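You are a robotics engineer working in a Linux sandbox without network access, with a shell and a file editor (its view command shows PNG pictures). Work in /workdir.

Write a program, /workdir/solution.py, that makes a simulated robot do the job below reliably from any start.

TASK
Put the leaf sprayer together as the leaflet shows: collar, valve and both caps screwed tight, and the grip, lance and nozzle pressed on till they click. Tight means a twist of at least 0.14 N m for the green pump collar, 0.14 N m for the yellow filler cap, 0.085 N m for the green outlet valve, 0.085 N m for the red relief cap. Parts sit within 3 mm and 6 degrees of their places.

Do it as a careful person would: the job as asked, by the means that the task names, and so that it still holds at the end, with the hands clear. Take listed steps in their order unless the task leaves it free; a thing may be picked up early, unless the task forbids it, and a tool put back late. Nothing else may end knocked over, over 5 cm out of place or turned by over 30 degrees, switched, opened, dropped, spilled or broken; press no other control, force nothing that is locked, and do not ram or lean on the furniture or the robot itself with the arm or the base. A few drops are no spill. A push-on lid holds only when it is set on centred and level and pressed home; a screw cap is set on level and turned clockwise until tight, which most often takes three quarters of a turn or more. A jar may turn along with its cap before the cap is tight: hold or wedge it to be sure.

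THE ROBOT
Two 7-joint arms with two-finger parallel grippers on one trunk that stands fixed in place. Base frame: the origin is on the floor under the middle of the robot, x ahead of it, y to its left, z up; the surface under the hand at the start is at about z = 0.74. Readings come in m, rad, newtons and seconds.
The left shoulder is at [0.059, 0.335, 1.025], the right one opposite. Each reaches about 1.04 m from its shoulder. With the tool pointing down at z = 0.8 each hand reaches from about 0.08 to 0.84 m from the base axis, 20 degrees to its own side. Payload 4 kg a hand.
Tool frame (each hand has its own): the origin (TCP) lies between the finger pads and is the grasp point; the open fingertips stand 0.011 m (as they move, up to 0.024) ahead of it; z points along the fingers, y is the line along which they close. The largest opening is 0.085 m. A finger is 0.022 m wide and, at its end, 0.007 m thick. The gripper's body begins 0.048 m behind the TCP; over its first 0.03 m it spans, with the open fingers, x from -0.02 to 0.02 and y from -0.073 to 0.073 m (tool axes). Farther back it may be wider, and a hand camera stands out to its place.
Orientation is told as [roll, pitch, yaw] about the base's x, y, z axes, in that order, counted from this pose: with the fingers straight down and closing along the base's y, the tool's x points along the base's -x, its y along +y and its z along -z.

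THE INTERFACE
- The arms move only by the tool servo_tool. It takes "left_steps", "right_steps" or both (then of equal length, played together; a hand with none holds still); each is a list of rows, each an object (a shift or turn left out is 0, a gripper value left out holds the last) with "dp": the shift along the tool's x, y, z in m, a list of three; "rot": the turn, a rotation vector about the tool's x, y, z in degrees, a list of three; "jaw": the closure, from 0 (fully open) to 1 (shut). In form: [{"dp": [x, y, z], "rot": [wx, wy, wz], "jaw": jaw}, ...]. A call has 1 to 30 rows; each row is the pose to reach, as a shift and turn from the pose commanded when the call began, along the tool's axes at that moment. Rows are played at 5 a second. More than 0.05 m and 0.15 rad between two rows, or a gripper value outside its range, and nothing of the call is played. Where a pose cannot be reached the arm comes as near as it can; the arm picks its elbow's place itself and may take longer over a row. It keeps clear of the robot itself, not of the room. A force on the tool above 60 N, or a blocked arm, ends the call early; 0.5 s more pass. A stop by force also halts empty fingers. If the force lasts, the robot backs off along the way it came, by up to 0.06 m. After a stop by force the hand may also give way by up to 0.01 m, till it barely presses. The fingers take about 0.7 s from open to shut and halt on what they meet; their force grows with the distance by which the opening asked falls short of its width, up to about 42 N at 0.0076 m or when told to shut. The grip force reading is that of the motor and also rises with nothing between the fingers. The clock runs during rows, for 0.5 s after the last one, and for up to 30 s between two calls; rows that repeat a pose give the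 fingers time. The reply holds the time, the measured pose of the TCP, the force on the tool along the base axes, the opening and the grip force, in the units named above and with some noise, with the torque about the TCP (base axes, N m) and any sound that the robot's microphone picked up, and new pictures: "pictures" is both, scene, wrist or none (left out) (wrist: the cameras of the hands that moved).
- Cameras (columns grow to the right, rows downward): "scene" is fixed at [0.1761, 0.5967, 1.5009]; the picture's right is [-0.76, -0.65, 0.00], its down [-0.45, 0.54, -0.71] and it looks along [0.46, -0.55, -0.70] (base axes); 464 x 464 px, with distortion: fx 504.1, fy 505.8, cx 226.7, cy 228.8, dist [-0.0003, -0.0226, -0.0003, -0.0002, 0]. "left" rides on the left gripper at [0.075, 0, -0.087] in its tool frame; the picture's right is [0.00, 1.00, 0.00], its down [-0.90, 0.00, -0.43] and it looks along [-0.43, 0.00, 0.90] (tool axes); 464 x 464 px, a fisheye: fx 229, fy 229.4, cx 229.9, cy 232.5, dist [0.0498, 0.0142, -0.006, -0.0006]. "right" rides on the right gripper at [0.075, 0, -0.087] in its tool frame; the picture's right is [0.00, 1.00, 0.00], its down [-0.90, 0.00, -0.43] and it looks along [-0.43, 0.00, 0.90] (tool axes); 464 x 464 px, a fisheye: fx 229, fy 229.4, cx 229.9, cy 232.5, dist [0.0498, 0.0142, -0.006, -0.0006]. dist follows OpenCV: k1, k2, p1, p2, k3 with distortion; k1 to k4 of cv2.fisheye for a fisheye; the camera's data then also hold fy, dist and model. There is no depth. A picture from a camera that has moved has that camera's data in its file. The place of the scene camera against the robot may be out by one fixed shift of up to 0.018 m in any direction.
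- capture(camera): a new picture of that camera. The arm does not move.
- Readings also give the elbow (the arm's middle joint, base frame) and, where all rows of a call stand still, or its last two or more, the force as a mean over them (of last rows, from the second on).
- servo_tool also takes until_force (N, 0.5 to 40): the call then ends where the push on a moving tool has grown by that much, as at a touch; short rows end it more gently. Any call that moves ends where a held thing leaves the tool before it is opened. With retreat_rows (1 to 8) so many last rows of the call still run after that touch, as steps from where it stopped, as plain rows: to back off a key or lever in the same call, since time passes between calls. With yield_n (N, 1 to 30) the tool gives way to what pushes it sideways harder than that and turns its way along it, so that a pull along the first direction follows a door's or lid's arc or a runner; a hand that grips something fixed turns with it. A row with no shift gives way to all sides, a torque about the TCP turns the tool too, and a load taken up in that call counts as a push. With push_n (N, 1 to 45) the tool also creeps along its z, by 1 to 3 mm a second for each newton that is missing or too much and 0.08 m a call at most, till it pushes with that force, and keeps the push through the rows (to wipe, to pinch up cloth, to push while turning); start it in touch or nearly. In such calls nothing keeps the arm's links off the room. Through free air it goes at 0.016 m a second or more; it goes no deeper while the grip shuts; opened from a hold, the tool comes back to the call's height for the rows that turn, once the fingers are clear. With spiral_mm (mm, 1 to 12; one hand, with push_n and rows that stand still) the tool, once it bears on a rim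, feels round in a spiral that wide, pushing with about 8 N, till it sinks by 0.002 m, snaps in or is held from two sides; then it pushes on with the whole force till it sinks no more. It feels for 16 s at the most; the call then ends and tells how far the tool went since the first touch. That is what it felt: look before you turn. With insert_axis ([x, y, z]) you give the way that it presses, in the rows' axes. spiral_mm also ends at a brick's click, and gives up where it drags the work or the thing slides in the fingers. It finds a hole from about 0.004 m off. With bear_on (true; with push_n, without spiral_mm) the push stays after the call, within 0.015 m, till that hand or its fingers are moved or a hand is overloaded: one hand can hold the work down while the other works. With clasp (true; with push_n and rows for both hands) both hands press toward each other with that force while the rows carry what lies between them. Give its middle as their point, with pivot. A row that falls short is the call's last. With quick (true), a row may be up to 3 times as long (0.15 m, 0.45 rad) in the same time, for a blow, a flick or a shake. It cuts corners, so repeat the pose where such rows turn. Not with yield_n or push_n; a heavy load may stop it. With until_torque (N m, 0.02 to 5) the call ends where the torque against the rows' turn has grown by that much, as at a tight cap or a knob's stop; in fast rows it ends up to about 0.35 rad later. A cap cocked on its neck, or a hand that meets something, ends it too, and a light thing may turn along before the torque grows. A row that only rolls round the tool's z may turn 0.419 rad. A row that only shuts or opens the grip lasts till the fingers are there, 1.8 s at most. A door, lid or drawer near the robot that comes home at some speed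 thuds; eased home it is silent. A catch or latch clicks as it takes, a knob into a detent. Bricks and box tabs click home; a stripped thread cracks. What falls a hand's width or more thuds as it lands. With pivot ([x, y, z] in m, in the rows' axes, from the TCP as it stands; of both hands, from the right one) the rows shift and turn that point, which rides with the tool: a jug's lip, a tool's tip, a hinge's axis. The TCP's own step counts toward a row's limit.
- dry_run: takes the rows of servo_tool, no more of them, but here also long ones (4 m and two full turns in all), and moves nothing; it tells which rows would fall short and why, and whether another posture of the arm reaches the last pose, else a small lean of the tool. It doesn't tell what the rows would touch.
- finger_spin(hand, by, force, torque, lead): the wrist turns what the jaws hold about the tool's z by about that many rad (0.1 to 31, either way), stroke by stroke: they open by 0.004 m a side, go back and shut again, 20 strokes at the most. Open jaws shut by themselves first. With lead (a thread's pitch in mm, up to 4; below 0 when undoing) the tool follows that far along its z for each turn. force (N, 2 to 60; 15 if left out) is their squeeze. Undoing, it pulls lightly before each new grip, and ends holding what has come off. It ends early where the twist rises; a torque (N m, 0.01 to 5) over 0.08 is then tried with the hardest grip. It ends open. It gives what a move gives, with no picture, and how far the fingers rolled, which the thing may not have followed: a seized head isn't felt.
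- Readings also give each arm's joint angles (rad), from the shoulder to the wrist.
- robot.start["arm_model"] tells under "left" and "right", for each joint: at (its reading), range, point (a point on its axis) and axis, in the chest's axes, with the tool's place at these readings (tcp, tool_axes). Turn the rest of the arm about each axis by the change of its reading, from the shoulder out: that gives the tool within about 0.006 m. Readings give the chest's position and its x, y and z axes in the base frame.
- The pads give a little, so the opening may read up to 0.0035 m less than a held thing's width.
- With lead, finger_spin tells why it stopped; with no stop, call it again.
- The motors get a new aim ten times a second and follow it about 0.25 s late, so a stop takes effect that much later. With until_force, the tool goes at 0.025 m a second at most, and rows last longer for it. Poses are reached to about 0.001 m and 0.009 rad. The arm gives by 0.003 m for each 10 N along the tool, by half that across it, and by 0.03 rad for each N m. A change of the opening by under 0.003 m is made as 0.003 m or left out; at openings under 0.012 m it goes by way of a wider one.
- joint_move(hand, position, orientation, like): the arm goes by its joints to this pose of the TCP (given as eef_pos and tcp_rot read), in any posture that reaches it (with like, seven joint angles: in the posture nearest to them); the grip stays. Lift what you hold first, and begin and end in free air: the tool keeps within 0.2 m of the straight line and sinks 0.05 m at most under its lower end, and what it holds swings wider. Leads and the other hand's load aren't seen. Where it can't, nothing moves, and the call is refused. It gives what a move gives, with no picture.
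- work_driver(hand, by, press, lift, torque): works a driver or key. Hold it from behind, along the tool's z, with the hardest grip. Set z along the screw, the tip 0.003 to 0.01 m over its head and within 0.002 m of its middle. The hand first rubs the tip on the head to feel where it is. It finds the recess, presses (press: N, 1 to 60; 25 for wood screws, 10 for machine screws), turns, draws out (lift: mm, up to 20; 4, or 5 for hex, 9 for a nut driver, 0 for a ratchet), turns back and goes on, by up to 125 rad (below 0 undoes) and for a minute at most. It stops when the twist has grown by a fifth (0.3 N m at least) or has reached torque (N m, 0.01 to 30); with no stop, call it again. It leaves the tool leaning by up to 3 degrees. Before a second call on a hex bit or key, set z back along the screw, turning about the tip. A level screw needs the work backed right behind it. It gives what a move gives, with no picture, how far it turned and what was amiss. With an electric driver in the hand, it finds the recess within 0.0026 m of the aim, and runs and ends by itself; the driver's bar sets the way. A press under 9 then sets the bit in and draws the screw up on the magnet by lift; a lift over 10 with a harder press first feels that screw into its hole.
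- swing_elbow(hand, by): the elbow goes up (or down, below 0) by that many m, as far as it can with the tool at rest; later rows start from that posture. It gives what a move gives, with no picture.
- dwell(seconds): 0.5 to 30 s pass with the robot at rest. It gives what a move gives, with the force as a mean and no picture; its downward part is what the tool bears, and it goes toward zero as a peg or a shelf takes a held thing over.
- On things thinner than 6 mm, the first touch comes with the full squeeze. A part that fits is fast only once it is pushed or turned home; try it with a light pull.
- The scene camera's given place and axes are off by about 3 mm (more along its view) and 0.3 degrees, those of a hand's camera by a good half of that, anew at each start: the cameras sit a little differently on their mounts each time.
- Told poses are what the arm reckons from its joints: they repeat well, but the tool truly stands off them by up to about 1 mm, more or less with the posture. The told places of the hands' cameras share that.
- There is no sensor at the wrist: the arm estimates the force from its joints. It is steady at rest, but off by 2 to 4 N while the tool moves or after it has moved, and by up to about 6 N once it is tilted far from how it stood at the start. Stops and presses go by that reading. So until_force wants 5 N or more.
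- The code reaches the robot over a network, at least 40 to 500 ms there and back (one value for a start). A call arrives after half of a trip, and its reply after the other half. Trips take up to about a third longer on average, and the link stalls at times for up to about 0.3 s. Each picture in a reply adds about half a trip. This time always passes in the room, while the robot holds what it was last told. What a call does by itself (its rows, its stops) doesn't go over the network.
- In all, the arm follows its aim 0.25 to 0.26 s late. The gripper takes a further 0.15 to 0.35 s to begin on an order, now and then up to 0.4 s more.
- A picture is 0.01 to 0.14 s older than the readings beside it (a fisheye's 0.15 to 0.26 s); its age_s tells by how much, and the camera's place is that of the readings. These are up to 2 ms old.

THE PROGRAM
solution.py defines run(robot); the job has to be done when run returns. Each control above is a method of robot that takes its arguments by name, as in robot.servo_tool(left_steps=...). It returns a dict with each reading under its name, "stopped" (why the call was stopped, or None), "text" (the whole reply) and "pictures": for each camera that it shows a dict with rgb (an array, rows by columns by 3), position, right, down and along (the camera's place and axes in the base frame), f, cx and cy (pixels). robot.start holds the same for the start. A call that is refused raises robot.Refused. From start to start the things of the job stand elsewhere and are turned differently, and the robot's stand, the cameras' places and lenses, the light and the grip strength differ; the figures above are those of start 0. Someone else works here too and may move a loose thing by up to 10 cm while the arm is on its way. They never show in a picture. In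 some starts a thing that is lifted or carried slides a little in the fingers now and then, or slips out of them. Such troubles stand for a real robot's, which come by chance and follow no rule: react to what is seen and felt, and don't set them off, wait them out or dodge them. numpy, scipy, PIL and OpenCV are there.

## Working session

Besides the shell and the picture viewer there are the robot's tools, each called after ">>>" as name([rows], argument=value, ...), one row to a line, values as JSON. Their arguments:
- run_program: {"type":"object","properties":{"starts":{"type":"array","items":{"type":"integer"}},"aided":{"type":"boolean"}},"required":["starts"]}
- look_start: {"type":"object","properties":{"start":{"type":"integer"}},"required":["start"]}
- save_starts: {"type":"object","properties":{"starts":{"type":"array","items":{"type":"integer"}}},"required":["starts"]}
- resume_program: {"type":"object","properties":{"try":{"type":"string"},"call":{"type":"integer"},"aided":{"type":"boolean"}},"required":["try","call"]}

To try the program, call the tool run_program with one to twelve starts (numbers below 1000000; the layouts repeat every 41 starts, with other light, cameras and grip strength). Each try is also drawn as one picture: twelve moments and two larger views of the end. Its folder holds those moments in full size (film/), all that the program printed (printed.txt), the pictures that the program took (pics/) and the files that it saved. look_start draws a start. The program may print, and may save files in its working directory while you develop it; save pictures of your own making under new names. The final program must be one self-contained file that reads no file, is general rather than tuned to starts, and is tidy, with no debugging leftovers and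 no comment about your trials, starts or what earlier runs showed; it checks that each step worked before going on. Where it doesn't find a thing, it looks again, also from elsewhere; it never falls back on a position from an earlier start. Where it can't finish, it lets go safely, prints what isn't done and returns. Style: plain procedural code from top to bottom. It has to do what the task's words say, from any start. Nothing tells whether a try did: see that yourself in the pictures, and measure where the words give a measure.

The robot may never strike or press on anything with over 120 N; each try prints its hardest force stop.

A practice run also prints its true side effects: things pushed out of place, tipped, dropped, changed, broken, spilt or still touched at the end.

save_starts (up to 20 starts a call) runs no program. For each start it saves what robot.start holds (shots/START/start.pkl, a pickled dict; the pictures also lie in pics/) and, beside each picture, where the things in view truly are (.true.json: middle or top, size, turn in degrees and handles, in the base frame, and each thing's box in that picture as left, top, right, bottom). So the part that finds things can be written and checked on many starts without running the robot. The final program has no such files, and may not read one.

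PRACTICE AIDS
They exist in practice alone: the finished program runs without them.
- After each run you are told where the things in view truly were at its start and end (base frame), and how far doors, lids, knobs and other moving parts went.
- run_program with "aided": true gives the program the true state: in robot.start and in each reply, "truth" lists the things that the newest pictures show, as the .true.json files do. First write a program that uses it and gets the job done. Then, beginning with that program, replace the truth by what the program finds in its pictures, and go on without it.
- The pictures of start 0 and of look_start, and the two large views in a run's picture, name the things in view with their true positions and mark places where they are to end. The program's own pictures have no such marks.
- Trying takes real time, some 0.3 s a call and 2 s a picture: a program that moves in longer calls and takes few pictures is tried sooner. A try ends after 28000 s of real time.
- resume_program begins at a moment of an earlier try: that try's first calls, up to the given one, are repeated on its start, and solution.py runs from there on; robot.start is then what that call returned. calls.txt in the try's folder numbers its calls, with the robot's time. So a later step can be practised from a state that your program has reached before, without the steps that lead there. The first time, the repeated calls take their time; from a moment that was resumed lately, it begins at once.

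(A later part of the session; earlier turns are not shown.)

```bash
cd /workdir; cat src/i_steps.py
```

```text
# ---------------------------------------------------------------- handling the parts

def holds(hand, width):
    """Whether the fingers stand as far apart as a part of this width makes them."""
    return -3 < opening(hand) - width < 1.8


def let_go(hand, extra=8):
    """Opens the fingers a little and backs away."""
    state.held.pop(hand, None)
    set_jaws(hand, opening(hand) + extra)
    glide(hand, backed(state.aim[hand], 45), step=20)


def miss(name, words):
    """Notes that a part was not to be had where it seemed to lie, so that it is looked for anew. Gives the trouble."""
    state.lost[name] = middle(name, state.loose.pop(name))
    state.misses[name].append(state.lost[name])
    return Trouble(words % name)


def take(name, plan, look):
    """Measures a loose part from nearby and grips it."""
    hand, before = plan.hand, state.loose[name]
    travel(hand, backed(before @ plan.grasp, 45), plan.width + plan.extra)
    if not look(name, photograph(hand)):
        raise miss(name, "the %s is not where it was")
    tool = state.loose[name] @ plan.grasp
    far, bent = gap(before @ plan.grasp, tool)
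    if far > 8 or bent > 10 or crowding(tool, plan.width, plan.extra, obstacles(name), bold=True) is None:
        raise Trouble("the %s lies otherwise than it seemed" % name)
    if feel(hand, backed(tool, 36), tool) > 2.5:
        glide(hand, backed(tool, 45))
        raise miss(name, "the fingers met something on their way to the %s")
    set_jaws(hand, 0)
    if not holds(hand, plan.width):
        let_go(hand, max(plan.width + plan.extra - opening(hand), 8))
        raise miss(name, "the fingers missed the %s")
    state.held[hand], state.width, state.misses[name] = (name, inverse(plan.grasp)), plan.width, []
    del state.loose[name]


def check_hold(hand, margin):
    """Looks how the part sits in the fingers. Gives the picture."""
    picture, name = photograph(hand), state.held[hand][0]
    if not holds(hand, state.width):
        raise Trouble("the %s has slipped" % name)
    look_in_hand(hand, picture, margin)
    return picture


def tool_for(hand, T):
    """The tool's pose that brings the held part to T; a round part may keep its turn about its axis."""
    name, H = state.held[hand]
    return spun_like(name, T, state.aim[hand] @ H) @ inverse(H)


def bring(hand, targets, margin=0.16):
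    """Carries the held part to above the best of the targets. Gives the part's pose at that, and a picture."""
    name = state.held[hand][0]
    for _ in range(3):
        place = plan_place(hand, targets)
        if place is None:
            raise Trouble("the %s cannot be set down in this grasp" % name)
        before = state.held[hand][1]
        travel(hand, shifted(place.tool, place.target.rise * Z))
        picture = check_hold(hand, margin)
        far, bent = gap(inverse(before), inverse(state.held[hand][1]))
        if far < 2.5 and bent < 4:
            break
    return place.target.pose @ turn(Z, place.spin), picture


def set_down(hand, targets):
    """Puts the held part down at one of the targets and looks how it has come to rest."""
    name = state.held[hand][0]
    target = bring(hand, targets)[0]
    feel(hand, tool_for(hand, shifted(target, -Z)), step=2.5)
    state.loose[name] = measured(hand) @ state.held[hand][1]
    let_go(hand)
    state.album = []
    if not look_closely(name, photograph(hand)):
        search_round(name, middle(name, state.loose[name]))


def lay_down(hand, lying):
    """Lowers what a hand holds onto a clear spot till it touches."""
    name = state.held[hand][0]
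    place = plan_place(hand, stopovers(name, lying))
    if place is None:
        raise Trouble("the %s cannot be set down in this grasp" % name)
    travel(hand, shifted(place.tool, place.target.rise * Z))
    feel(hand, shifted(place.tool, -Z))


def put_away(hand):
    """Frees a hand after a mishap: what is still between its fingers is set down first."""
    for lying in (False, True, False, True):
        if opening(hand) < 2 or attempt(lay_down, hand, lying):
            break
    name, H = state.held[hand]
    state.lost[name] = middle(name, measured(hand) @ H)
    let_go(hand)


def push_clear(name):
    """Pushes a part out of a tight spot with the shut fingers."""
    push = plan_push(name)
    if push is None:
        raise miss(name, "no hand can take the %s")
    travel(push.hand, backed(push.start, 45), 0)
    if feel(push.hand, push.start) < 2.5:
        feel(push.hand, push.end)
    glide(push.hand, backed(measured(push.hand), 45))
    state.lost[name] = middle(name, state.loose.pop(name)) + (push.end - push.start)[:3, 3] / 2


def locate(name):
    """Whether it is known where a loose part lies; it is searched for if need be."""
    return name in state.loose or search_round(name, state.lost.get(name, carry(state.board, -150 * X)))


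def fetch(name):
    """Takes a part in a grasp that suits its place, setting it down on the way where that is needed. Gives the hand."""
    for _ in range(4):
        if not locate(name):
            raise Trouble("the %s is not to be seen" % name)
        plan = plan_fetch(name)
        if not plan:
            push_clear(name)
            continue
        take(name, plan, look_closely)
        glide(plan.hand, shifted(state.aim[plan.hand], 35 * Z), step=15)
        if plan.targets[0].final:
            return plan.hand
        set_down(plan.hand, plan.targets)
    raise Trouble("no grasp suits the %s" % name)


# ---------------------------------------------------------------- setting the parts on

def held_height(hand):
    """The height above the tank's bottom of the held part's lower end."""
    return (inverse(state.tank) @ measured(hand) @ state.held[hand][1])[2, 3]


def way_in(name):
    """The poses in the tank's frame by which a part goes onto its neck. The collar first meets the leaning rod."""
    part = PARTS[name]
    low = part["rest"] + (part["drop"] if name == "ball" else -6)
    if name != "collar":
        return [on_neck(name, z) for z in (part["mouth"] + 3, max(part["mouth"] - 5, low), low)]
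    rod = carry(state.mounted["plunger"], height("plunger") * Z)
    aside = (rod - on_neck(name, 0)[:3, 3]) * [1, 1, 0]
    return [shifted(on_neck(name, z), share * aside)
            for z, share in ((part["mouth"] + 3, 1), (rod[2] - 24, 1), (rod[2] - 32, 1), (rod[2] - 33, 0), (low, 0))]


def lower(hand, way, offset):
    """Lowers the held part along what is left of the way till it meets something: slowly where it enters."""
    poses, before = [], state.aim[hand]
    for T in way:
        if T[2, 3] < held_height(hand):
            tool = shifted(tool_for(hand, state.tank @ T), offset)
            poses, before = poses + line(before, tool, 2 if poses and gap(before, tool)[0] < 16 else 4.5), tool
    play(hand, poses, until_force=7)
    return held_height(hand)


def feel_for_hole(hand):
    """Bears lightly on a rim and goes round in a widening spiral. Gives the shift at which the part sank, or None."""
    touch, along = measured(hand), np.sqrt(np.arange(28) / 27)[:, None]
    spiral = 3.2 * along * (np.cos(15 * along) * X + np.sin(15 * along) * Y)
    for shifts in np.split(spiral, 7):
        play(hand, [pushing(hand, shifted(touch, by), 6) for by in shifts])
        if measured(hand)[2, 3] < touch[2, 3] - 2.5:
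            return shifts[-2]
    play(hand, [touch])
    return None


def insert(hand, name):
    """Sets the held part on its neck, and feels by how deep it goes whether it is in."""
    part, state.clicked = PARTS[name], False
    lowest, highest = part["rest"] - 4.5, part["rest"] + max(part["drop"], 1) + 2
    for margin in (0.16, 0.08, 0.04):
        if not track_tank(bring(hand, neck_targets(name), margin)[1]):
            relocate_tank([hand])
            bring(hand, neck_targets(name))
        offset = 0 * X
        for rim in range(3):
            depth = lower(hand, way_in(name), offset)
            if state.clicked or lowest < depth < highest:
                return
            shift = feel_for_hole(hand) if depth > lowest and rim < 2 else None
            if shift is None:
                break
            offset = offset + shift
        glide(hand, shifted(state.aim[hand], max(part["mouth"] + 8 - held_height(hand), 5) * Z))
    if name == "plunger" and depth < lowest:
        take_back("ball")
    raise Trouble("the %s does not come to its seat" % name)


def aim_spout(hand):
    """Lets go of the nozzle on the lance, takes it anew from above and turns its spout the right way. Gives the hand.

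    The nozzle may have rolled as it was picked up, and the fingers may hide its spout.
    """
    name = "nozzle"
    state.loose[name] = state.tank @ on_neck(name, held_height(hand))
    let_go(hand)
    targets = neck_targets(name)
    plan = plan_move(name, grasps(name), targets, False) or plan_move(name, grasps(name), targets, True)
    if plan is None:
        raise Trouble("no hand can turn the nozzle")
    take(name, plan, look_at_spout)
    tool, found = state.aim[plan.hand], state.aim[plan.hand] @ inverse(plan.grasp)
    way = line(tool, swung(tool, found[:3, 3], heading(-state.tank[:3, 0]) - heading(found[:3, 0])), 2, 3)
    play(plan.hand, way + way[-1:])
    return plan.hand


def ease_off(hand):
    """Takes the push off a tool that bears on something."""
    way = line(state.aim[hand], measured(hand), 6)
    play(hand, way + way[-1:])


def press(hand):
    """Pushes straight down from where the tool stands, harder and harder till a click is heard."""
    for newtons in (16, 26, 36):
        if not state.clicked:
            way = line(state.aim[hand], pushing(hand, measured(hand), newtons), 3)
            play(hand, way + way[-1:] * 2)
    ease_off(hand)
    return state.clicked


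def take_back(name):
    """Notes that a part is not on its neck after all."""
    state.lost[name] = middle(name, state.tank @ state.mounted.pop(name))


def sits(name, picture):
    """Looks whether a part sits on its neck: in the picture, and then from the side where that leaves a doubt."""
    pictures = [picture if track_tank(picture) else relocate_tank()]
    top = carry(state.tank @ state.mounted[name], (height(name) - 8) * Z)
    for look in range(3):
        if look:
            pictures += view(top, 55, unlike=pictures, slope=45)
        if name == "ball" or name != "plunger" and look_at_seat(name, pictures):
            return True
    return name == "plunger" and look_at_rod(pictures[-2:])


def check_seat(name, picture):
    """A part that was felt to go in, but is not seen on its neck and is found lying about, counts as loose again."""
    if sits(name, picture):
        return
    seat = state.mounted[name]
    take_back(name)
    if search_round(name, state.lost[name]):
        raise Trouble("the %s does not sit right" % name)
    state.mounted[name] = seat


# ---------------------------------------------------------------- screwing

def wind(hand, tool, axis, degrees, newtons):
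    """Bears down on the gripped cap and turns it clockwise. Gives the tool's new pose."""
    goal = pushing(hand, tool, newtons)
    if gap(goal, state.aim[hand])[0] > 2:
        play(hand, line(state.aim[hand], goal, 5) + [goal])
    way = [shifted(swung(tool, axis, -by), -by / 360 * THREAD_LEAD * Z)
           for by in np.linspace(0, degrees, int(np.ceil(degrees / 8)) + 1)[1:]]
    if not play(hand, [pushing(hand, T, newtons) for T in way + way[-1:]]):
        raise Trouble("the hand was stopped as it turned")
    return way[-1]


def tank_follows(hand, axis, degrees):
    """By how many degrees the tank has turned along with a cap."""
    before = state.tank
    turned = [swung(before, axis, -by) for by in np.arange(min(degrees, 8), degrees + 1, 8)]
    if not track_tank(photograph(hand), turned):
        raise Trouble("the tank is not where it was")
    return wrapped(heading(before[:3, 0]) - heading(state.tank[:3, 0]))


def stroke(name, plan, tool):
    """Grips the cap and turns it as far as the hand goes. True if it is tight then.

    The hand bears down meanwhile, so that friction holds the tank against twice the twist that is asked for.
    The cap is tight where the tank, so held, begins to turn along; that is watched for in small steps.
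    """
    part, hand, axis, left = PARTS[name], plan.hand, (tool @ inverse(plan.grasp))[:3, 3], plan.span
    set_jaws(hand, 0)
    try:
        if not holds(hand, part["width"]):
            raise Trouble("the fingers missed the %s" % name)
        while left >= 4:
            degrees = min(left, np.clip(FREE_TURN - state.turned[name], 4, 110))
            tool = wind(hand, tool, axis, degrees, 2 * part["twist"] / TANK_HOLD - TANK_WEIGHT)
            followed = tank_follows(hand, axis, degrees)
            state.turned[name] += degrees - followed
            state.mounted[name][2, 3] = max(part["rest"] - state.turned[name] / 360 * THREAD_LEAD, part["home"])
            if followed > 0.55 * degrees and left < plan.span:
                return True
            left -= degrees
        return False
    finally:
        ease_off(hand)
        set_jaws(hand, part["width"] + 9)
        settle(hand)


def screw(name):
    """Turns a cap clockwise, stroke by stroke, till it is tight."""
    plan = plan_stroke(name)
    if plan is None:
        raise Trouble("no hand can turn the %s" % name)
    hand = plan.hand

    def first_pose():
        return state.tank @ on_neck(name, state.mounted[name][2, 3]) @ turn(Z, plan.yaw) @ plan.grasp

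    travel(hand, backed(first_pose(), 40), PARTS[name]["width"] + 9)
    for count in range(1000 // plan.span + 1):
        expected = first_pose()
        if not track_tank(photograph(hand)) or gap(expected, first_pose())[0] > (3.5 if count else 8):
            raise Trouble("the tank is not where it was")
        tool = first_pose()
        if feel(hand, *[backed(tool, 32)][count:], tool) > 2.5:
            raise Trouble("the fingers met something on their way to the %s" % name)
        if stroke(name, plan, tool):
            state.tight.add(name)
            glide(hand, backed(state.aim[hand], 40))
            return
        end = state.aim[hand]
        axis, back = (end @ inverse(plan.grasp))[:3, 3], (heading(tool[:3, 1]) - heading(end[:3, 1])) % 360
        way = [swung(end, axis, by) for by in np.linspace(0, back, int(back / 8.2) + 2)[1:]]
        play(hand, way + way[-1:])
        settle(hand)
    raise Trouble("the %s does not get tight" % name)


# ---------------------------------------------------------------- the job

def is_pressed(name):
    return "home" in PARTS[name] and "twist" not in PARTS[name]


def mount(name):
    """One step of the leaflet. A ball that is nowhere to be seen may be in the barrel: the plunger will feel that."""
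    part = PARTS[name]
    if name == "ball" and not locate(name):
        state.mounted[name] = on_neck(name, part["rest"])
    if name not in state.mounted:
        hand = fetch(name)
        insert(hand, name)
        if name == "nozzle" and not state.clicked:
            hand = aim_spout(hand)
        if is_pressed(name) and not press(hand):
            raise Trouble("the %s does not click" % name)
        state.mounted[name], state.turned[name] = on_neck(name, part["home" if is_pressed(name) else "rest"]), 0
        if name == "collar":
            state.mounted["plunger"] = on_neck("plunger", PARTS["plunger"]["rest"])
        let_go(hand)
        if not is_pressed(name):
            check_seat(name, photograph(hand))
    if "twist" in part:
        screw(name)


def recover(name):
    """After a step has gone wrong: frees the hands, and looks at the tank and at the loose part under this one."""
    for hand in list(state.held):
        put_away(hand)
    picture = relocate_tank()
    below = [n for n in state.mounted if PARTS[n]["neck"] == PARTS[name]["neck"]]
    covered = name in state.loose and gap(state.loose[name], state.tank @ on_neck(name, PARTS[name]["rest"]))[0] < 12
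    if below and "home" not in PARTS[below[-1]] and not covered:
        check_seat(below[-1], picture)


def begin(robot):
    state.robot, state.reading, state.clicked, state.at_work = robot, robot.start, False, None
    state.aim, state.mount = {hand: measured(hand) for hand in HANDS}, {hand: np.eye(4) for hand in HANDS}
    state.held, state.loose, state.lost, state.mounted, state.turned, state.white = {}, {}, {}, {}, {}, {}
    state.tank, state.board, state.album, state.tight = None, None, [], set()
    state.shunned, state.misses = {hand: [] for hand in HANDS}, {name: [] for name in PARTS}


def to_do():
    return [name for name, part in PARTS.items() if name not in (state.tight if "twist" in part else state.mounted)]


def run(robot):
    begin(robot)
    if attempt(survey) or attempt(survey):
        tries = dict.fromkeys(PARTS, 0)
        while to_do() and tries[to_do()[0]] < 9:
            name = to_do()[0]
            tries[name] += 1
            if attempt(mount, name):
                state.shunned = {hand: [] for hand in HANDS}
            else:
                attempt(recover, name)
    for hand in HANDS:
        attempt(park, hand)
    print("Not done: " + ", ".join(to_do()) if to_do() else "The sprayer is put together.")
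```

```bash
cd /workdir; cat src/g_look.py
```

```text
# ---------------------------------------------------------------- looking round

def photograph(hand):
    return developed(hand, state.robot.capture(camera=hand)["pictures"][hand])


def view(target, distance, hands=HANDS, unlike=(), slope=0):
    """Takes a hand to where it sees the target, if possible not as in the pictures unlike. Gives a list of pictures."""
    for _ in range(2):
        choice = viewpoint(np.array(target, float), distance, hands, [camera(p)[:3, 3] for p in unlike], slope)
        if choice and attempt(travel, *choice):
            return [photograph(choice[0])]
    return []


def carried():
    """The solids of what the hands hold."""
    return np.vstack([NOTHING] + [placed(measured(h) @ H, part_solids(name)) for h, (name, H) in state.held.items()])


def track_tank(picture, others=()):
    """Updates the tank's pose from a picture that shows it about where it was, or at one of the others. False if not.

    A view from the side tells the distance badly, so it serves only to check that the tank has stood still.
    """
    things, held = assembly(), carried()
    starts = [shifted(T, (BOARD_TOP - T[2, 3]) * Z) for T in (state.tank, *others)]
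    fits = [fit(things, T, [picture], held, [6, 6, 0.7, 0.1, 0.1, 4], reaches=(10, 6, 3, 2, 1.5)) for T in starts]
    score, T = max(((support(things, T, [picture], held), T) for T in fits), key=lambda f: f[0])
    if angle(camera(picture)[:3, 2], -Z) > 45 and not others:
        T = fit(things, starts[0], [picture], held, [0.2, 0.2, 0.7, 0.05, 0.05, 0.2], reaches=(3, 2, 1.5))
        if support(things, T, [picture], held) < score - 0.15:
            return False
    if score > 0.45:
        state.tank = pose(T[:3, 3]) @ turn(Z, heading(T[:3, 0]))
    return score > 0.45


def find_tank(hands=HANDS):
    """Looks for the tank from high above, from one place after the other. Gives the last picture."""
    pictures = []
    for target in ((600, -50), (560, -200), (560, 150), (700, -100), (480, 0)):
        pictures += view((*target, BOARD_TOP + TANK_HEIGHT), 200, hands, pictures)
        T = search_tank(pictures) if pictures else None
        if T is not None:
            state.tank = T
            return pictures[-1]
    raise Trouble("the tank is not to be seen")


def calibrate(hand):
    """Looks at the tank from three sides to learn the camera's white and its true place on the hand."""
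    pictures = []
    for _ in range(3):
        pictures += view(carry(state.tank, 115 * Z), 55, [hand], pictures)
        if pictures and not track_tank(pictures[-1]):
            raise Trouble("the tank is not where it was")
    if len(pictures) > 1:
        balance_white(pictures)
        state.tank = fit(assembly(), shifted(state.tank, (BOARD_TOP - state.tank[2, 3]) * Z), pictures, NOTHING,
                         [6, 6, 0.5, 0.05, 0.05, 4], reaches=(6, 4, 3, 2, 1.5, 1.5), with_camera=True)
    return pictures


def survey():
    """Finds the tank, the board under it and the loose parts."""
    first = [developed(hand, state.reading["pictures"][hand]) for hand in HANDS]
    for picture in first:
        state.white[picture.hand] = np.float32([1.04, 1, 0.93]) * np.percentile(picture.rgb[..., 0], 97)
    state.tank = search_tank(first)
    if state.tank is None:
        find_tank()
    state.board = state.tank
    state.at_work = "left"
    for hand, side in (("right", -1), ("left", 1)):
        for _ in range(3):
            try:
                state.album += calibrate(hand)
                break
            except Trouble:
                find_tank()
        if gap(state.board, state.tank)[0] < 12:
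            state.board = state.tank
        for x, y in ((130, 90), (70, 330), (-130, 330), (-150, 90)):
            state.album += view(carry(state.board, (x, side * y, 0)), 210, [hand])
    search_parts(list(PARTS), state.album)


def spot(name, place, distance):
    """Looks at a place, not as in the last picture, and searches the last pictures for a part. True if it is found."""
    pictures = view((*place[:2], floor_under(place)), distance, unlike=state.album[-1:])
    state.album += pictures
    if pictures:
        track_tank(pictures[0])
    search_parts([name], state.album[-3:])
    return name in state.loose


def search_round(name, near):
    """Looks for a part in ever wider circles round a place. True if it is found, and seen again from elsewhere."""
    state.loose.pop(name, None)
    state.album, state.lost[name] = [], near
    places = [near] * 2 + [carry(state.board, (x, y, 0)) for x in (-150, 110, -300) for y in (-330, -110, 110, 330)]
    for place in sorted(places, key=lambda p: np.linalg.norm(p - near)):
        if spot(name, place, 190) and spot(name, middle(name, state.loose.pop(name)), 130):
            return True
    state.misses[name] = []
    return False


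def look_closely(name, picture):
    """Measures a loose part anew in a picture from nearby. False if it is not about where it was."""
    T, things, blockers = state.loose[name], {name: np.eye(4)}, screens(name)
    earlier = [p for p in best_views(name, T, state.album, 3) if support(things, T, [p], blockers) > 0.4]
    state.album.append(picture)
    upright = [pose(middle(name, T) - height(name) / 2 * Z)] if T[2, 2] < 0.97 else []
    T = max((measure(name, U, [picture] + earlier) for U in [T] + upright), key=lambda f: f[0])[1]
    T = fit(things, T, [picture], blockers, [1.5, 1.5, 0.1, 0.3, 0.3, 3], pose(middle(name, T)), (3, 2, 1.5))
    if support(things, T, [picture], blockers) + overlap(name, T, picture, blockers) / 2 < 0.58:
        return False
    state.loose[name] = spun_like(name, T, state.loose[name])
    return True


def look_in_hand(hand, picture, margin):
    """Measures how the part sits in the fingers. That it has slid far has to fit the picture better by the margin."""
    name, H = state.held[hand]
    tool, things, swivel = measured(hand), {name: np.eye(4)}, 0.1 if name == "ball" else 1
    level = unit(np.cross(tool[:3, 1], Z))
    contact = pose(carry(tool, (tip(opening(hand)) - 6) * Z), np.c_[level, tool[:3, 1], np.cross(level, tool[:3, 1])])
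    near = fit(things, tool @ H, [picture], NOTHING, [0.3, 0.5, 1, 0.3 * swivel, 0.3 * swivel, swivel], contact,
               (3, 2, 1.5))
    far = fit(things, tool @ H, [picture], NOTHING, [3, 1, 4, swivel, 9 * swivel, 3 * swivel], contact,
              (16, 12, 9, 6, 4, 3, 2, 1.5))
    away = unit(middle(name, near) - camera(picture)[:3, 3])
    scores = [max(support(things, shifted(T, by * away), [picture], NOTHING, False) for by in (0, 2))
              for T in (near, far)]
    state.held[hand] = name, spun_like(name, inverse(tool) @ (far if scores[1] > scores[0] + margin else near), H)


def relocate_tank(hands=HANDS):
    """Looks at the tank from above where it was, and searches for it if it is not there. Gives a picture of it."""
    pictures = view(carry(state.tank, 115 * Z), 110, hands)
    return pictures[0] if pictures and track_tank(pictures[0]) else find_tank(hands)


def look_at_rod(pictures):
    """The plunger leans in the barrel till the collar is on: measures which way. False if it is not there."""
    things, foot = {"plunger": np.eye(4)}, state.tank @ on_neck("plunger", PARTS["plunger"]["rest"]) @ pose(5 * Z)
    blockers = placed(state.tank, tank_solids("plunger"))
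    leans = [(way, lean) for lean in (0.5, 2, 3.5, 5, 6.5, 8)
             for way in np.linspace(0, 360, int(4 * lean), endpoint=False)]
    poses = [foot @ turn(Z, way) @ turn(Y, lean) @ pose(-5 * Z) for way, lean in leans]
    poses = sorted(poses, key=lambda T: -support(things, T, pictures, blockers))[:5]
    poses = [fit(things, T, pictures, blockers, [0.4, 0.4, 1, 2, 2, 0.1], foot, (3, 2, 1.5)) for T in poses]
    score, T = max(((support(things, T, pictures, blockers), T) for T in poses), key=lambda f: f[0])
    state.mounted["plunger"] = inverse(state.tank) @ T
    return score > 0.33


def look_at_spout(name, picture):
    """Measures which way the nozzle points as it rests on the lance. False if it is not there."""
    T, things, blockers = state.loose[name], {name: np.eye(4)}, screens(name)
    fits = [fit(things, T @ turn(Z, by), [picture], blockers, [2, 2, 0.5, 0.1, 0.1, 15]) for by in range(0, 360, 20)]
    score, state.loose[name] = max(((support(things, U, [picture], blockers), U) for U in fits), key=lambda f: f[0])
    return score > 0.45


def look_at_seat(name, pictures):
    """Whether the pictures show a part sitting on its neck, level and low enough."""
    things, blockers = {name: np.eye(4)}, placed(state.tank, tank_solids(name))
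    seat = state.tank @ state.mounted[name]
    T = fit(things, seat, pictures, blockers, [0.5, 0.5, 4, 1.5, 1.5, 10], seat @ pose(height(name) / 2 * Z))
    return support(things, T, pictures, blockers) > 0.38 and -7 < T[2, 3] - seat[2, 3] < 4.5 and angle(T[:3, 2], Z) < 12
```

```bash
cd /workdir; cat src/d_motion.py src/c_world.py
```

```text
# ---------------------------------------------------------------- moving

class Trouble(Exception):
    """A step did not go as planned."""


def attempt(step, *arguments):
    """Runs a step, and tells whether it went through."""
    try:
        step(*arguments)
    except Trouble as trouble:
        print("Trouble:", trouble)
        return False
    return True


def order(control, **arguments):
    try:
        state.reading = getattr(state.robot, control)(**arguments)
    except state.robot.Refused as refusal:
        raise Trouble("the robot refused a move (%s)" % refusal)
    state.clicked |= any(sound in str(state.reading.get("heard")) for sound in ("click", "snap"))
    return state.reading


def measured(hand):
    R = Rotation.from_euler("xyz", state.reading[hand + "_tcp_rot"]).as_matrix()
    return pose(np.multiply(state.reading[hand + "_eef_pos"], 1000), R) @ DOWNWARD


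def joints(hand):
    return np.array(state.reading[hand + "_joint angles"], float)


def opening(hand):
    return 1000 * state.reading[hand + "_grip_width"]


def force(hand):
    return np.array(state.reading.get(hand + "_mean force", state.reading[hand + "_wrist_force"]), float)


def other(hand):
    return HANDS[hand == "left"]


def jaw(width):
    return float(np.clip(1 - width / FULL_OPENING, 0, 1))


def set_jaws(hand, width):
    order("servo_tool", **{hand + "_steps": [{"jaw": jaw(width)}]})
    return opening(hand)


def play(hand, poses, width=None, **options):
    """Plays the poses as rows and keeps track of the commanded pose. False if the rows were stopped."""
    while poses:
        start, rows = state.aim[hand], []
        for T in poses[:30]:
            D = inverse(start) @ T
            rot = Rotation.from_matrix(D[:3, :3]).as_rotvec(degrees=True)
            rows.append({"dp": (D[:3, 3] / 1000).tolist(), "rot": rot.tolist()})
            if width is not None:
                rows[-1]["jaw"] = jaw(width)
            if np.linalg.norm(rot) > 150:
                break
        played, poses = poses[:len(rows)], poses[len(rows):]
        reply = order("servo_tool", **{hand + "_steps": rows}, **options)
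        state.aim[hand] = played[-1]
        if reply["stopped"]:
            here = measured(hand)
            way = [T for A, B in zip([start] + played, played) for T in line(A, B, 0.3, 0.3)]
            on_the_way = "row's line" in reply["text"]
            state.aim[hand] = min(way, key=lambda T: np.hypot(*gap(T, here))) if on_the_way else here
            return False
    return True


def settle(hand):
    """With the tool in free air, its measured pose tells what the commanded one is. True if they agreed."""
    here = measured(hand)
    far, bent = gap(here, state.aim[hand])
    state.aim[hand] = here if far > 1.5 or bent > 1.2 else line(state.aim[hand], here, far / 2.5 + 1e-6, 360)[0]
    return far < 3 and bent < 2


def through(hand, goals, step):
    return [T for A, B in zip((state.aim[hand], *goals), goals) for T in line(A, B, step)]


def glide(hand, *goals, width=None, step=25):
    """Moves through free air along straight lines."""
    way = through(hand, goals, step)
    arrived = play(hand, way + way[-1:], width)
    return settle(hand) and arrived


def feel(hand, *goals, step=4.5, newtons=7):
    """Moves slowly through the goals and stops at a touch. Gives how far short of the last one the tool stands."""
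    play(hand, through(hand, goals, step), until_force=newtons)
    return gap(measured(hand), goals[-1])[0]


def pushing(hand, T, newtons):
    """The pose to command so that the tool, held at T, pushes straight down with this force: the arm gives."""
    push = -newtons * Z
    step = np.r_[0.15 * (push + T[:3, 2] * (T[:3, 2] @ push)), 0, 0, 0]
    elbow = np.multiply(state.reading[hand + "_elbow"], 1000)
    for joint in (mirrored(hand, pose(SHOULDER))[:3, 3], elbow, wrist(T)):
        give = np.cross(T[:3, 3] - joint, push) / JOINT_STIFFNESS
        step += np.r_[np.cross(give, T[:3, 3] - joint), np.degrees(give)]
    return nudged(T, step)


def load(hand, width=None):
    """Points that cover the hand and what it holds, in the tool's frame."""
    points = hand_shape(round(opening(hand) if width is None else width))[1]
    if state.held.get(hand):
        name, T = state.held[hand]
        points = np.vstack([points, carry(T, part_skin(name))])
    return points


def hand_solids(hand):
    return placed(measured(hand), hand_shape(round(opening(hand)))[0])


def outward(hand, point):
    """The level direction from the shoulder to the point."""
    return unit((point - mirrored(hand, pose(SHOULDER))[:3, 3]) * [1, 1, 0])


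def raised(hand, T, points, level, lean=-90):
    """T with at least this lean outward and the points above the level, the arm neither stretched nor upright."""
    ahead = outward(hand, T[:3, 3])
    T = nudged(T, np.r_[0, 0, 0, max(0, lean - 90 + angle(T[:3, 2], ahead)) * np.cross(ahead, Z)])
    T = mirrored(hand, shifted(T, max(0, level - carry(T, points)[:, 2].min()) * Z))
    w = wrist(T) - SHOULDER
    out = np.hypot(w[0], w[1])
    nearest = 0.22 * UPPER_ARM + np.sqrt(max(FOREARM ** 2 - (0.975 * UPPER_ARM - w[2]) ** 2, 0))
    farthest = np.sqrt(max((REACH - 1) ** 2 - w[2] ** 2, 0))
    return mirrored(hand, shifted(T, (np.clip(out, nearest, farthest) - out) * unit(w * [1, 1, 0])))


def swing(hand, A, qa, qb):
    """The tool's poses after A while the joints go evenly from qa to qb, without the last one."""
    n = int(abs(qb - qa).max() / 0.02) + 2
    off = A[:3, 3] - tool_pose(hand, qa)[:3, 3]
    return [shifted(tool_pose(hand, qa + (qb - qa) * k / n), off * (1 - k / n)) for k in range(1, n)]


def thinned(start, poses):
    """As few of the poses as will do for rows."""
    way, last = [], start
    for T, following in zip(poses, poses[1:]):
        far, bent = gap(last, following)
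        if far > 42 or bent > 7.8:
            way, last = way + line(last, T, 45, 8.2), T
    return way + line(last, poses[-1], 45, 8.2)


def is_free(start, way, points, solids, margin):
    """Whether the way keeps the margin, or at least as much room as there is at its ends."""
    margin = min([margin] + [clearance(solids, carry(T, points)) - 1 for T in (start, way[-1])])
    fine = (T for A, B in zip([start] + way, way) for T in line(A, B, 15, 5))
    return all(clearance(solids, carry(T, points), max(margin, 0)) >= margin for T in fine)


def route(hand, goal, q_goal, points, by_joints):
    """A free way to the goal: the poses up, across and down, and the joint angles at the end of the way across."""
    start, solids = state.aim[hand], np.vstack([obstacles(), hand_solids(other(hand))])
    q_start, direct = posture(hand, start, joints(hand)), line(start, goal)
    near = gap(start, goal)[0] < 110 and abs(q_goal - q_start).max() < 0.6
    if near and not by_joints and is_free(start, direct, points, solids, 8):
        return [], direct, [], q_goal
    blanket, margin = np.vstack([solids, slab(TABLE_TOP + (150 if by_joints else 100))]), 50 if by_joints else 18
    overhead = min(80 if by_joints else 64, headroom(start) - 1, headroom(goal) - 1)
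    limits = np.abs([JOINT_LIMITS, q_start, q_goal]).max(0)
    for beyond, lean, level in itertools.product((0.04, np.inf), (-90, 0, 14, 28), TABLE_TOP + CRUISING_HEIGHTS):
        A, B = raised(hand, start, points, level, lean), raised(hand, goal, points, level, lean)
        qa, qb = posture(hand, A, q_start), posture(hand, B, q_goal)
        if (np.abs([qa, qb]) > limits + beyond).any():
            continue
        across = [T if by_joints else raised(hand, T, points, level) for T in swing(hand, A, qa, qb)]
        up, across, down = line(start, A), thinned(A, across + [B]), line(B, goal)
        fine = (T for P, Q in zip([A] + across, across) for T in line(P, Q, 20, 5))
        if (min(map(headroom, up + across + down)) > overhead
                and is_free(start, up, points, solids, 10) and is_free(B, down, points, solids, 10)
                and all(clearance(blanket, carry(T, points), 60) > margin for T in fine)):
            return up, across, down, qb
    raise Trouble("no free way for the %s hand" % hand)


def drive(hand, goal, width, by_joints):
    """Follows a free way to the goal, by the joints where the arm has to change its posture. True if it gets there."""
    q = posture(hand, goal)
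    q = posture(hand, goal, beyond=1) if q is None else q
    if q is None:
        raise Trouble("the %s hand does not reach its place" % hand)
    by_joints = by_joints or q[5] * joints(hand)[5] < 0 or joints(hand)[1] < 0
    up, across, down, q = route(hand, goal, q, np.vstack([load(hand), load(hand, width)]), by_joints)
    if by_joints:
        unhindered = play(hand, up)
        if unhindered:
            rpy = Rotation.from_matrix((across[-1] @ DOWNWARD)[:3, :3]).as_euler("xyz")
            order("joint_move", hand=hand, position=(across[-1][:3, 3] / 1000).tolist(), orientation=rpy.tolist(),
                  like=q.tolist())
            state.aim[hand] = across[-1]
            unhindered = not state.reading["stopped"] and play(hand, down + [goal], width)
    else:
        way = up + across + down
        way = [T for before, T in zip([state.aim[hand]] + way, way) if max(gap(before, T)) > 0.01]
        unhindered = play(hand, way + [goal], width)
    there = settle(hand)
    if not unhindered:
        raise Trouble("the %s hand was stopped on its way" % hand)
    return there


def travel(hand, goal, width=None):
    """Takes the hand to the goal after the other hand has made room. A goal that it fails at is shunned after that."""
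    if state.at_work == other(hand):
        park(other(hand))
    state.at_work = hand
    state.shunned[hand].append(wrist(goal))
    if not (drive(hand, goal, width, False) or drive(hand, goal, width, True)):
        raise Trouble("the %s hand does not get to its place" % hand)
    state.shunned[hand].pop()
    if abs(joints(hand)[2]) > 0.9 and joints(hand)[1] > 0.45:
        order("swing_elbow", hand=hand, by=0.3)
        settle(hand)


def park(hand):
    state.at_work = hand
    for yaw in sorted((90, 180, 250), key=lambda a: abs(wrapped(a - heading(-mirrored(hand, state.aim[hand])[:3, 0])))):
        goal = mirrored(hand, pose((480, 560, 1000)) @ turn(Z, yaw) @ DOWNWARD)
        if posture(hand, goal) is not None:
            travel(hand, goal)
            break
    state.at_work = None


def reachable(hand, poses, beyond=0):
    """The posture at the first of the poses, if the arm gets from there to the others too."""
    found = []
    for T in poses:
        found.append(posture(hand, T, beyond=beyond))
        shunned = any(np.linalg.norm(wrist(T) - place) < 35 for place in state.shunned[hand])
        if shunned or found[-1] is None or abs(found[-1] - found[0]).max() > 0.9:
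            return None
    return found[0]


def effort(hand, q, before=None):
    """A price for a posture: for its distance from the one before, a nearly straight wrist and a stretched elbow."""
    before = joints(hand) if before is None else before
    return (0.35 * abs(q - before).max() + 1.5 * (q[5] * before[5] < 0) + 12 * max(0, 0.5 - abs(q[5]))
            + 4 * max(0, 0.7 - q[3]) + 10 * max(0, 0.3 - q[1]) + 2 * max(0, abs(q[6]) - 2.5))


def viewpoint(target, distance, hands, unlike, slope):
    """The hand and tool pose from which the target is best seen.

    If possible that is not from the places in unlike, and at least slope degrees away from straight above.
    """
    solids, choices = obstacles(), []
    blockers = solids[distances(solids, target[None])[:, 0] > 12]
    for hand in hands:
        hinge = np.cross(outward(hand, target), Z)
        for lean in range(0, 60, 12):
            for yaw in range(0, 360, 20):
                T = pose(target) @ turn(hinge, lean) @ turn(Z, yaw) @ DOWNWARD @ pose((-18, 0, -distance))
                q = reachable(hand, [T])
                if q is not None:
                    side = unit(carry(T, CAMERA) - target)
                    alike = sum(max(0, 32 - angle(side, unit(eye - target))) for eye in unlike)
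                    change = 2.5 * (state.at_work == other(hand))
                    steep = max(0, slope - angle(side, Z))
                    choices.append((lean / 20 + effort(hand, q) + (alike + steep) / 6 + change, hand, T))
    best = None
    for price, hand, T in sorted(choices, key=lambda c: c[0]):
        if best and price >= best[0]:
            break
        if clearance(solids, carry(T, load(hand))) > 14:
            price += 8 * hidden(blockers, carry(T, CAMERA), target + 12 * np.array([X, -X, Y, -Y])).mean()
            if not best or price < best[0]:
                best = price, hand, T
    return best and best[1:]


# ---------------------------------------------------------------- what stands on the table

def height(name):
    return PARTS[name]["sections"][-1][1]


def middle(name, T):
    return carry(T, height(name) / 2 * Z)


def spun_like(name, T, like):
    """The pose T of a part; a round one is turned about its axis to be as near as it can to the pose like."""
    return T if name == "nozzle" else T @ turn(Z, heading(T[:3, :3].T @ like[:3, 0]))


def turned_pieces(name):
    """The frame, the section and the colour of each turned piece of a part."""
    pieces = [(np.eye(4), s, colour or "plain") for s, colour in zip(PARTS[name]["sections"], PARTS[name]["colours"])]
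    return pieces + [(pose(SPOUT_HEIGHT * Z) @ turn(Y, 90), s, "orange") for s in SPOUT if name == "nozzle"]


@functools.lru_cache(None)
def part_solids(name):
    if name == "seal":
        return np.vstack([placed(turn(Z, a), box(17.5, 21.3, -3, 3, 0, 8)) for a in range(0, 360, 15)])
    return np.vstack([placed(frame, cylinder((s[2] + s[-1]) / 2, s[0], s[1])) for frame, s, _ in turned_pieces(name)])


def part_hull(name):
    """The solids of a part that a hand keeps clear of. The valve's button may point any way."""
    return np.vstack([part_solids(name), cylinder(*BUTTON) if name == "valve" else NOTHING])


@functools.lru_cache(None)
def part_skin(name):
    return skin(part_solids(name), 6)


def tank_solids(skip=None):
    """The tank with all that is on it so far, in its own frame."""
    solids = [box(-60, 60, -100, 100, 0, TANK_HEIGHT), box(-8, 8, -152, -100, 24, 88)]
    solids += [cylinder(r, z0, z1, *neck) for neck, sections in NECKS.items() for z0, z1, r in sections]
    return np.vstack(solids + [placed(T, part_hull(name)) for name, T in state.mounted.items() if name != skip])


def stands(skip=None, grow=0):
    solids = [cylinder(r + grow, -8, h, x, y) for name, (x, y, r, h) in STANDS.items() if name != skip]
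    return placed(state.board, solids)


def leaflet():
    return placed(state.board @ pose((178, 0, -9)) @ turn(Y, 28), box(0, 60, 25, 495, -20, 315))


def screens(name):
    """What may hide this part from a camera: the leaflet, the stands, the tank and the other parts."""
    others = [placed(T, part_hull(n)) for n, T in state.loose.items() if n != name]
    return np.vstack([leaflet(), stands(), placed(state.tank, tank_solids(name))] + others)


def slab(top):
    """A solid that covers the whole table up to this height."""
    return box(200, 1200, -1200, 1200, 600, top)


def floors():
    return np.vstack([slab(TABLE_TOP), placed(state.board, box(-150, 150, -400, 400, -20, 0))])


def obstacles(skip=None):
    """All that the hands keep clear of. Till the tank is found, that is the whole space where it may stand."""
    if state.tank is None:
        return np.array([slab(TABLE_TOP), box(400, 900, -600, 600, 600, TABLE_TOP + 140),
                         box(770, 1100, -100, 600, 600, 1020)])
    return np.vstack([floors(), screens(skip)])


def floor_under(point):
    """The height of the table, the board or the tank's top at this place."""
    if (abs(carry(inverse(state.tank), point)[:2]) < [60, 100]).all():
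        return BOARD_TOP + TANK_HEIGHT
    return BOARD_TOP if (abs(carry(inverse(state.board), point)[:2]) < [150, 400]).all() else TABLE_TOP


def floors_near(point, radius=12):
    return [floor_under(point + radius * d) for d in (X, -X, Y, -Y)]


def on_neck(name, z):
    """The pose in the tank's frame of a part that stands on its neck at this height."""
    return pose((*PARTS[name]["neck"], z)) @ turn(Z, 180)
```

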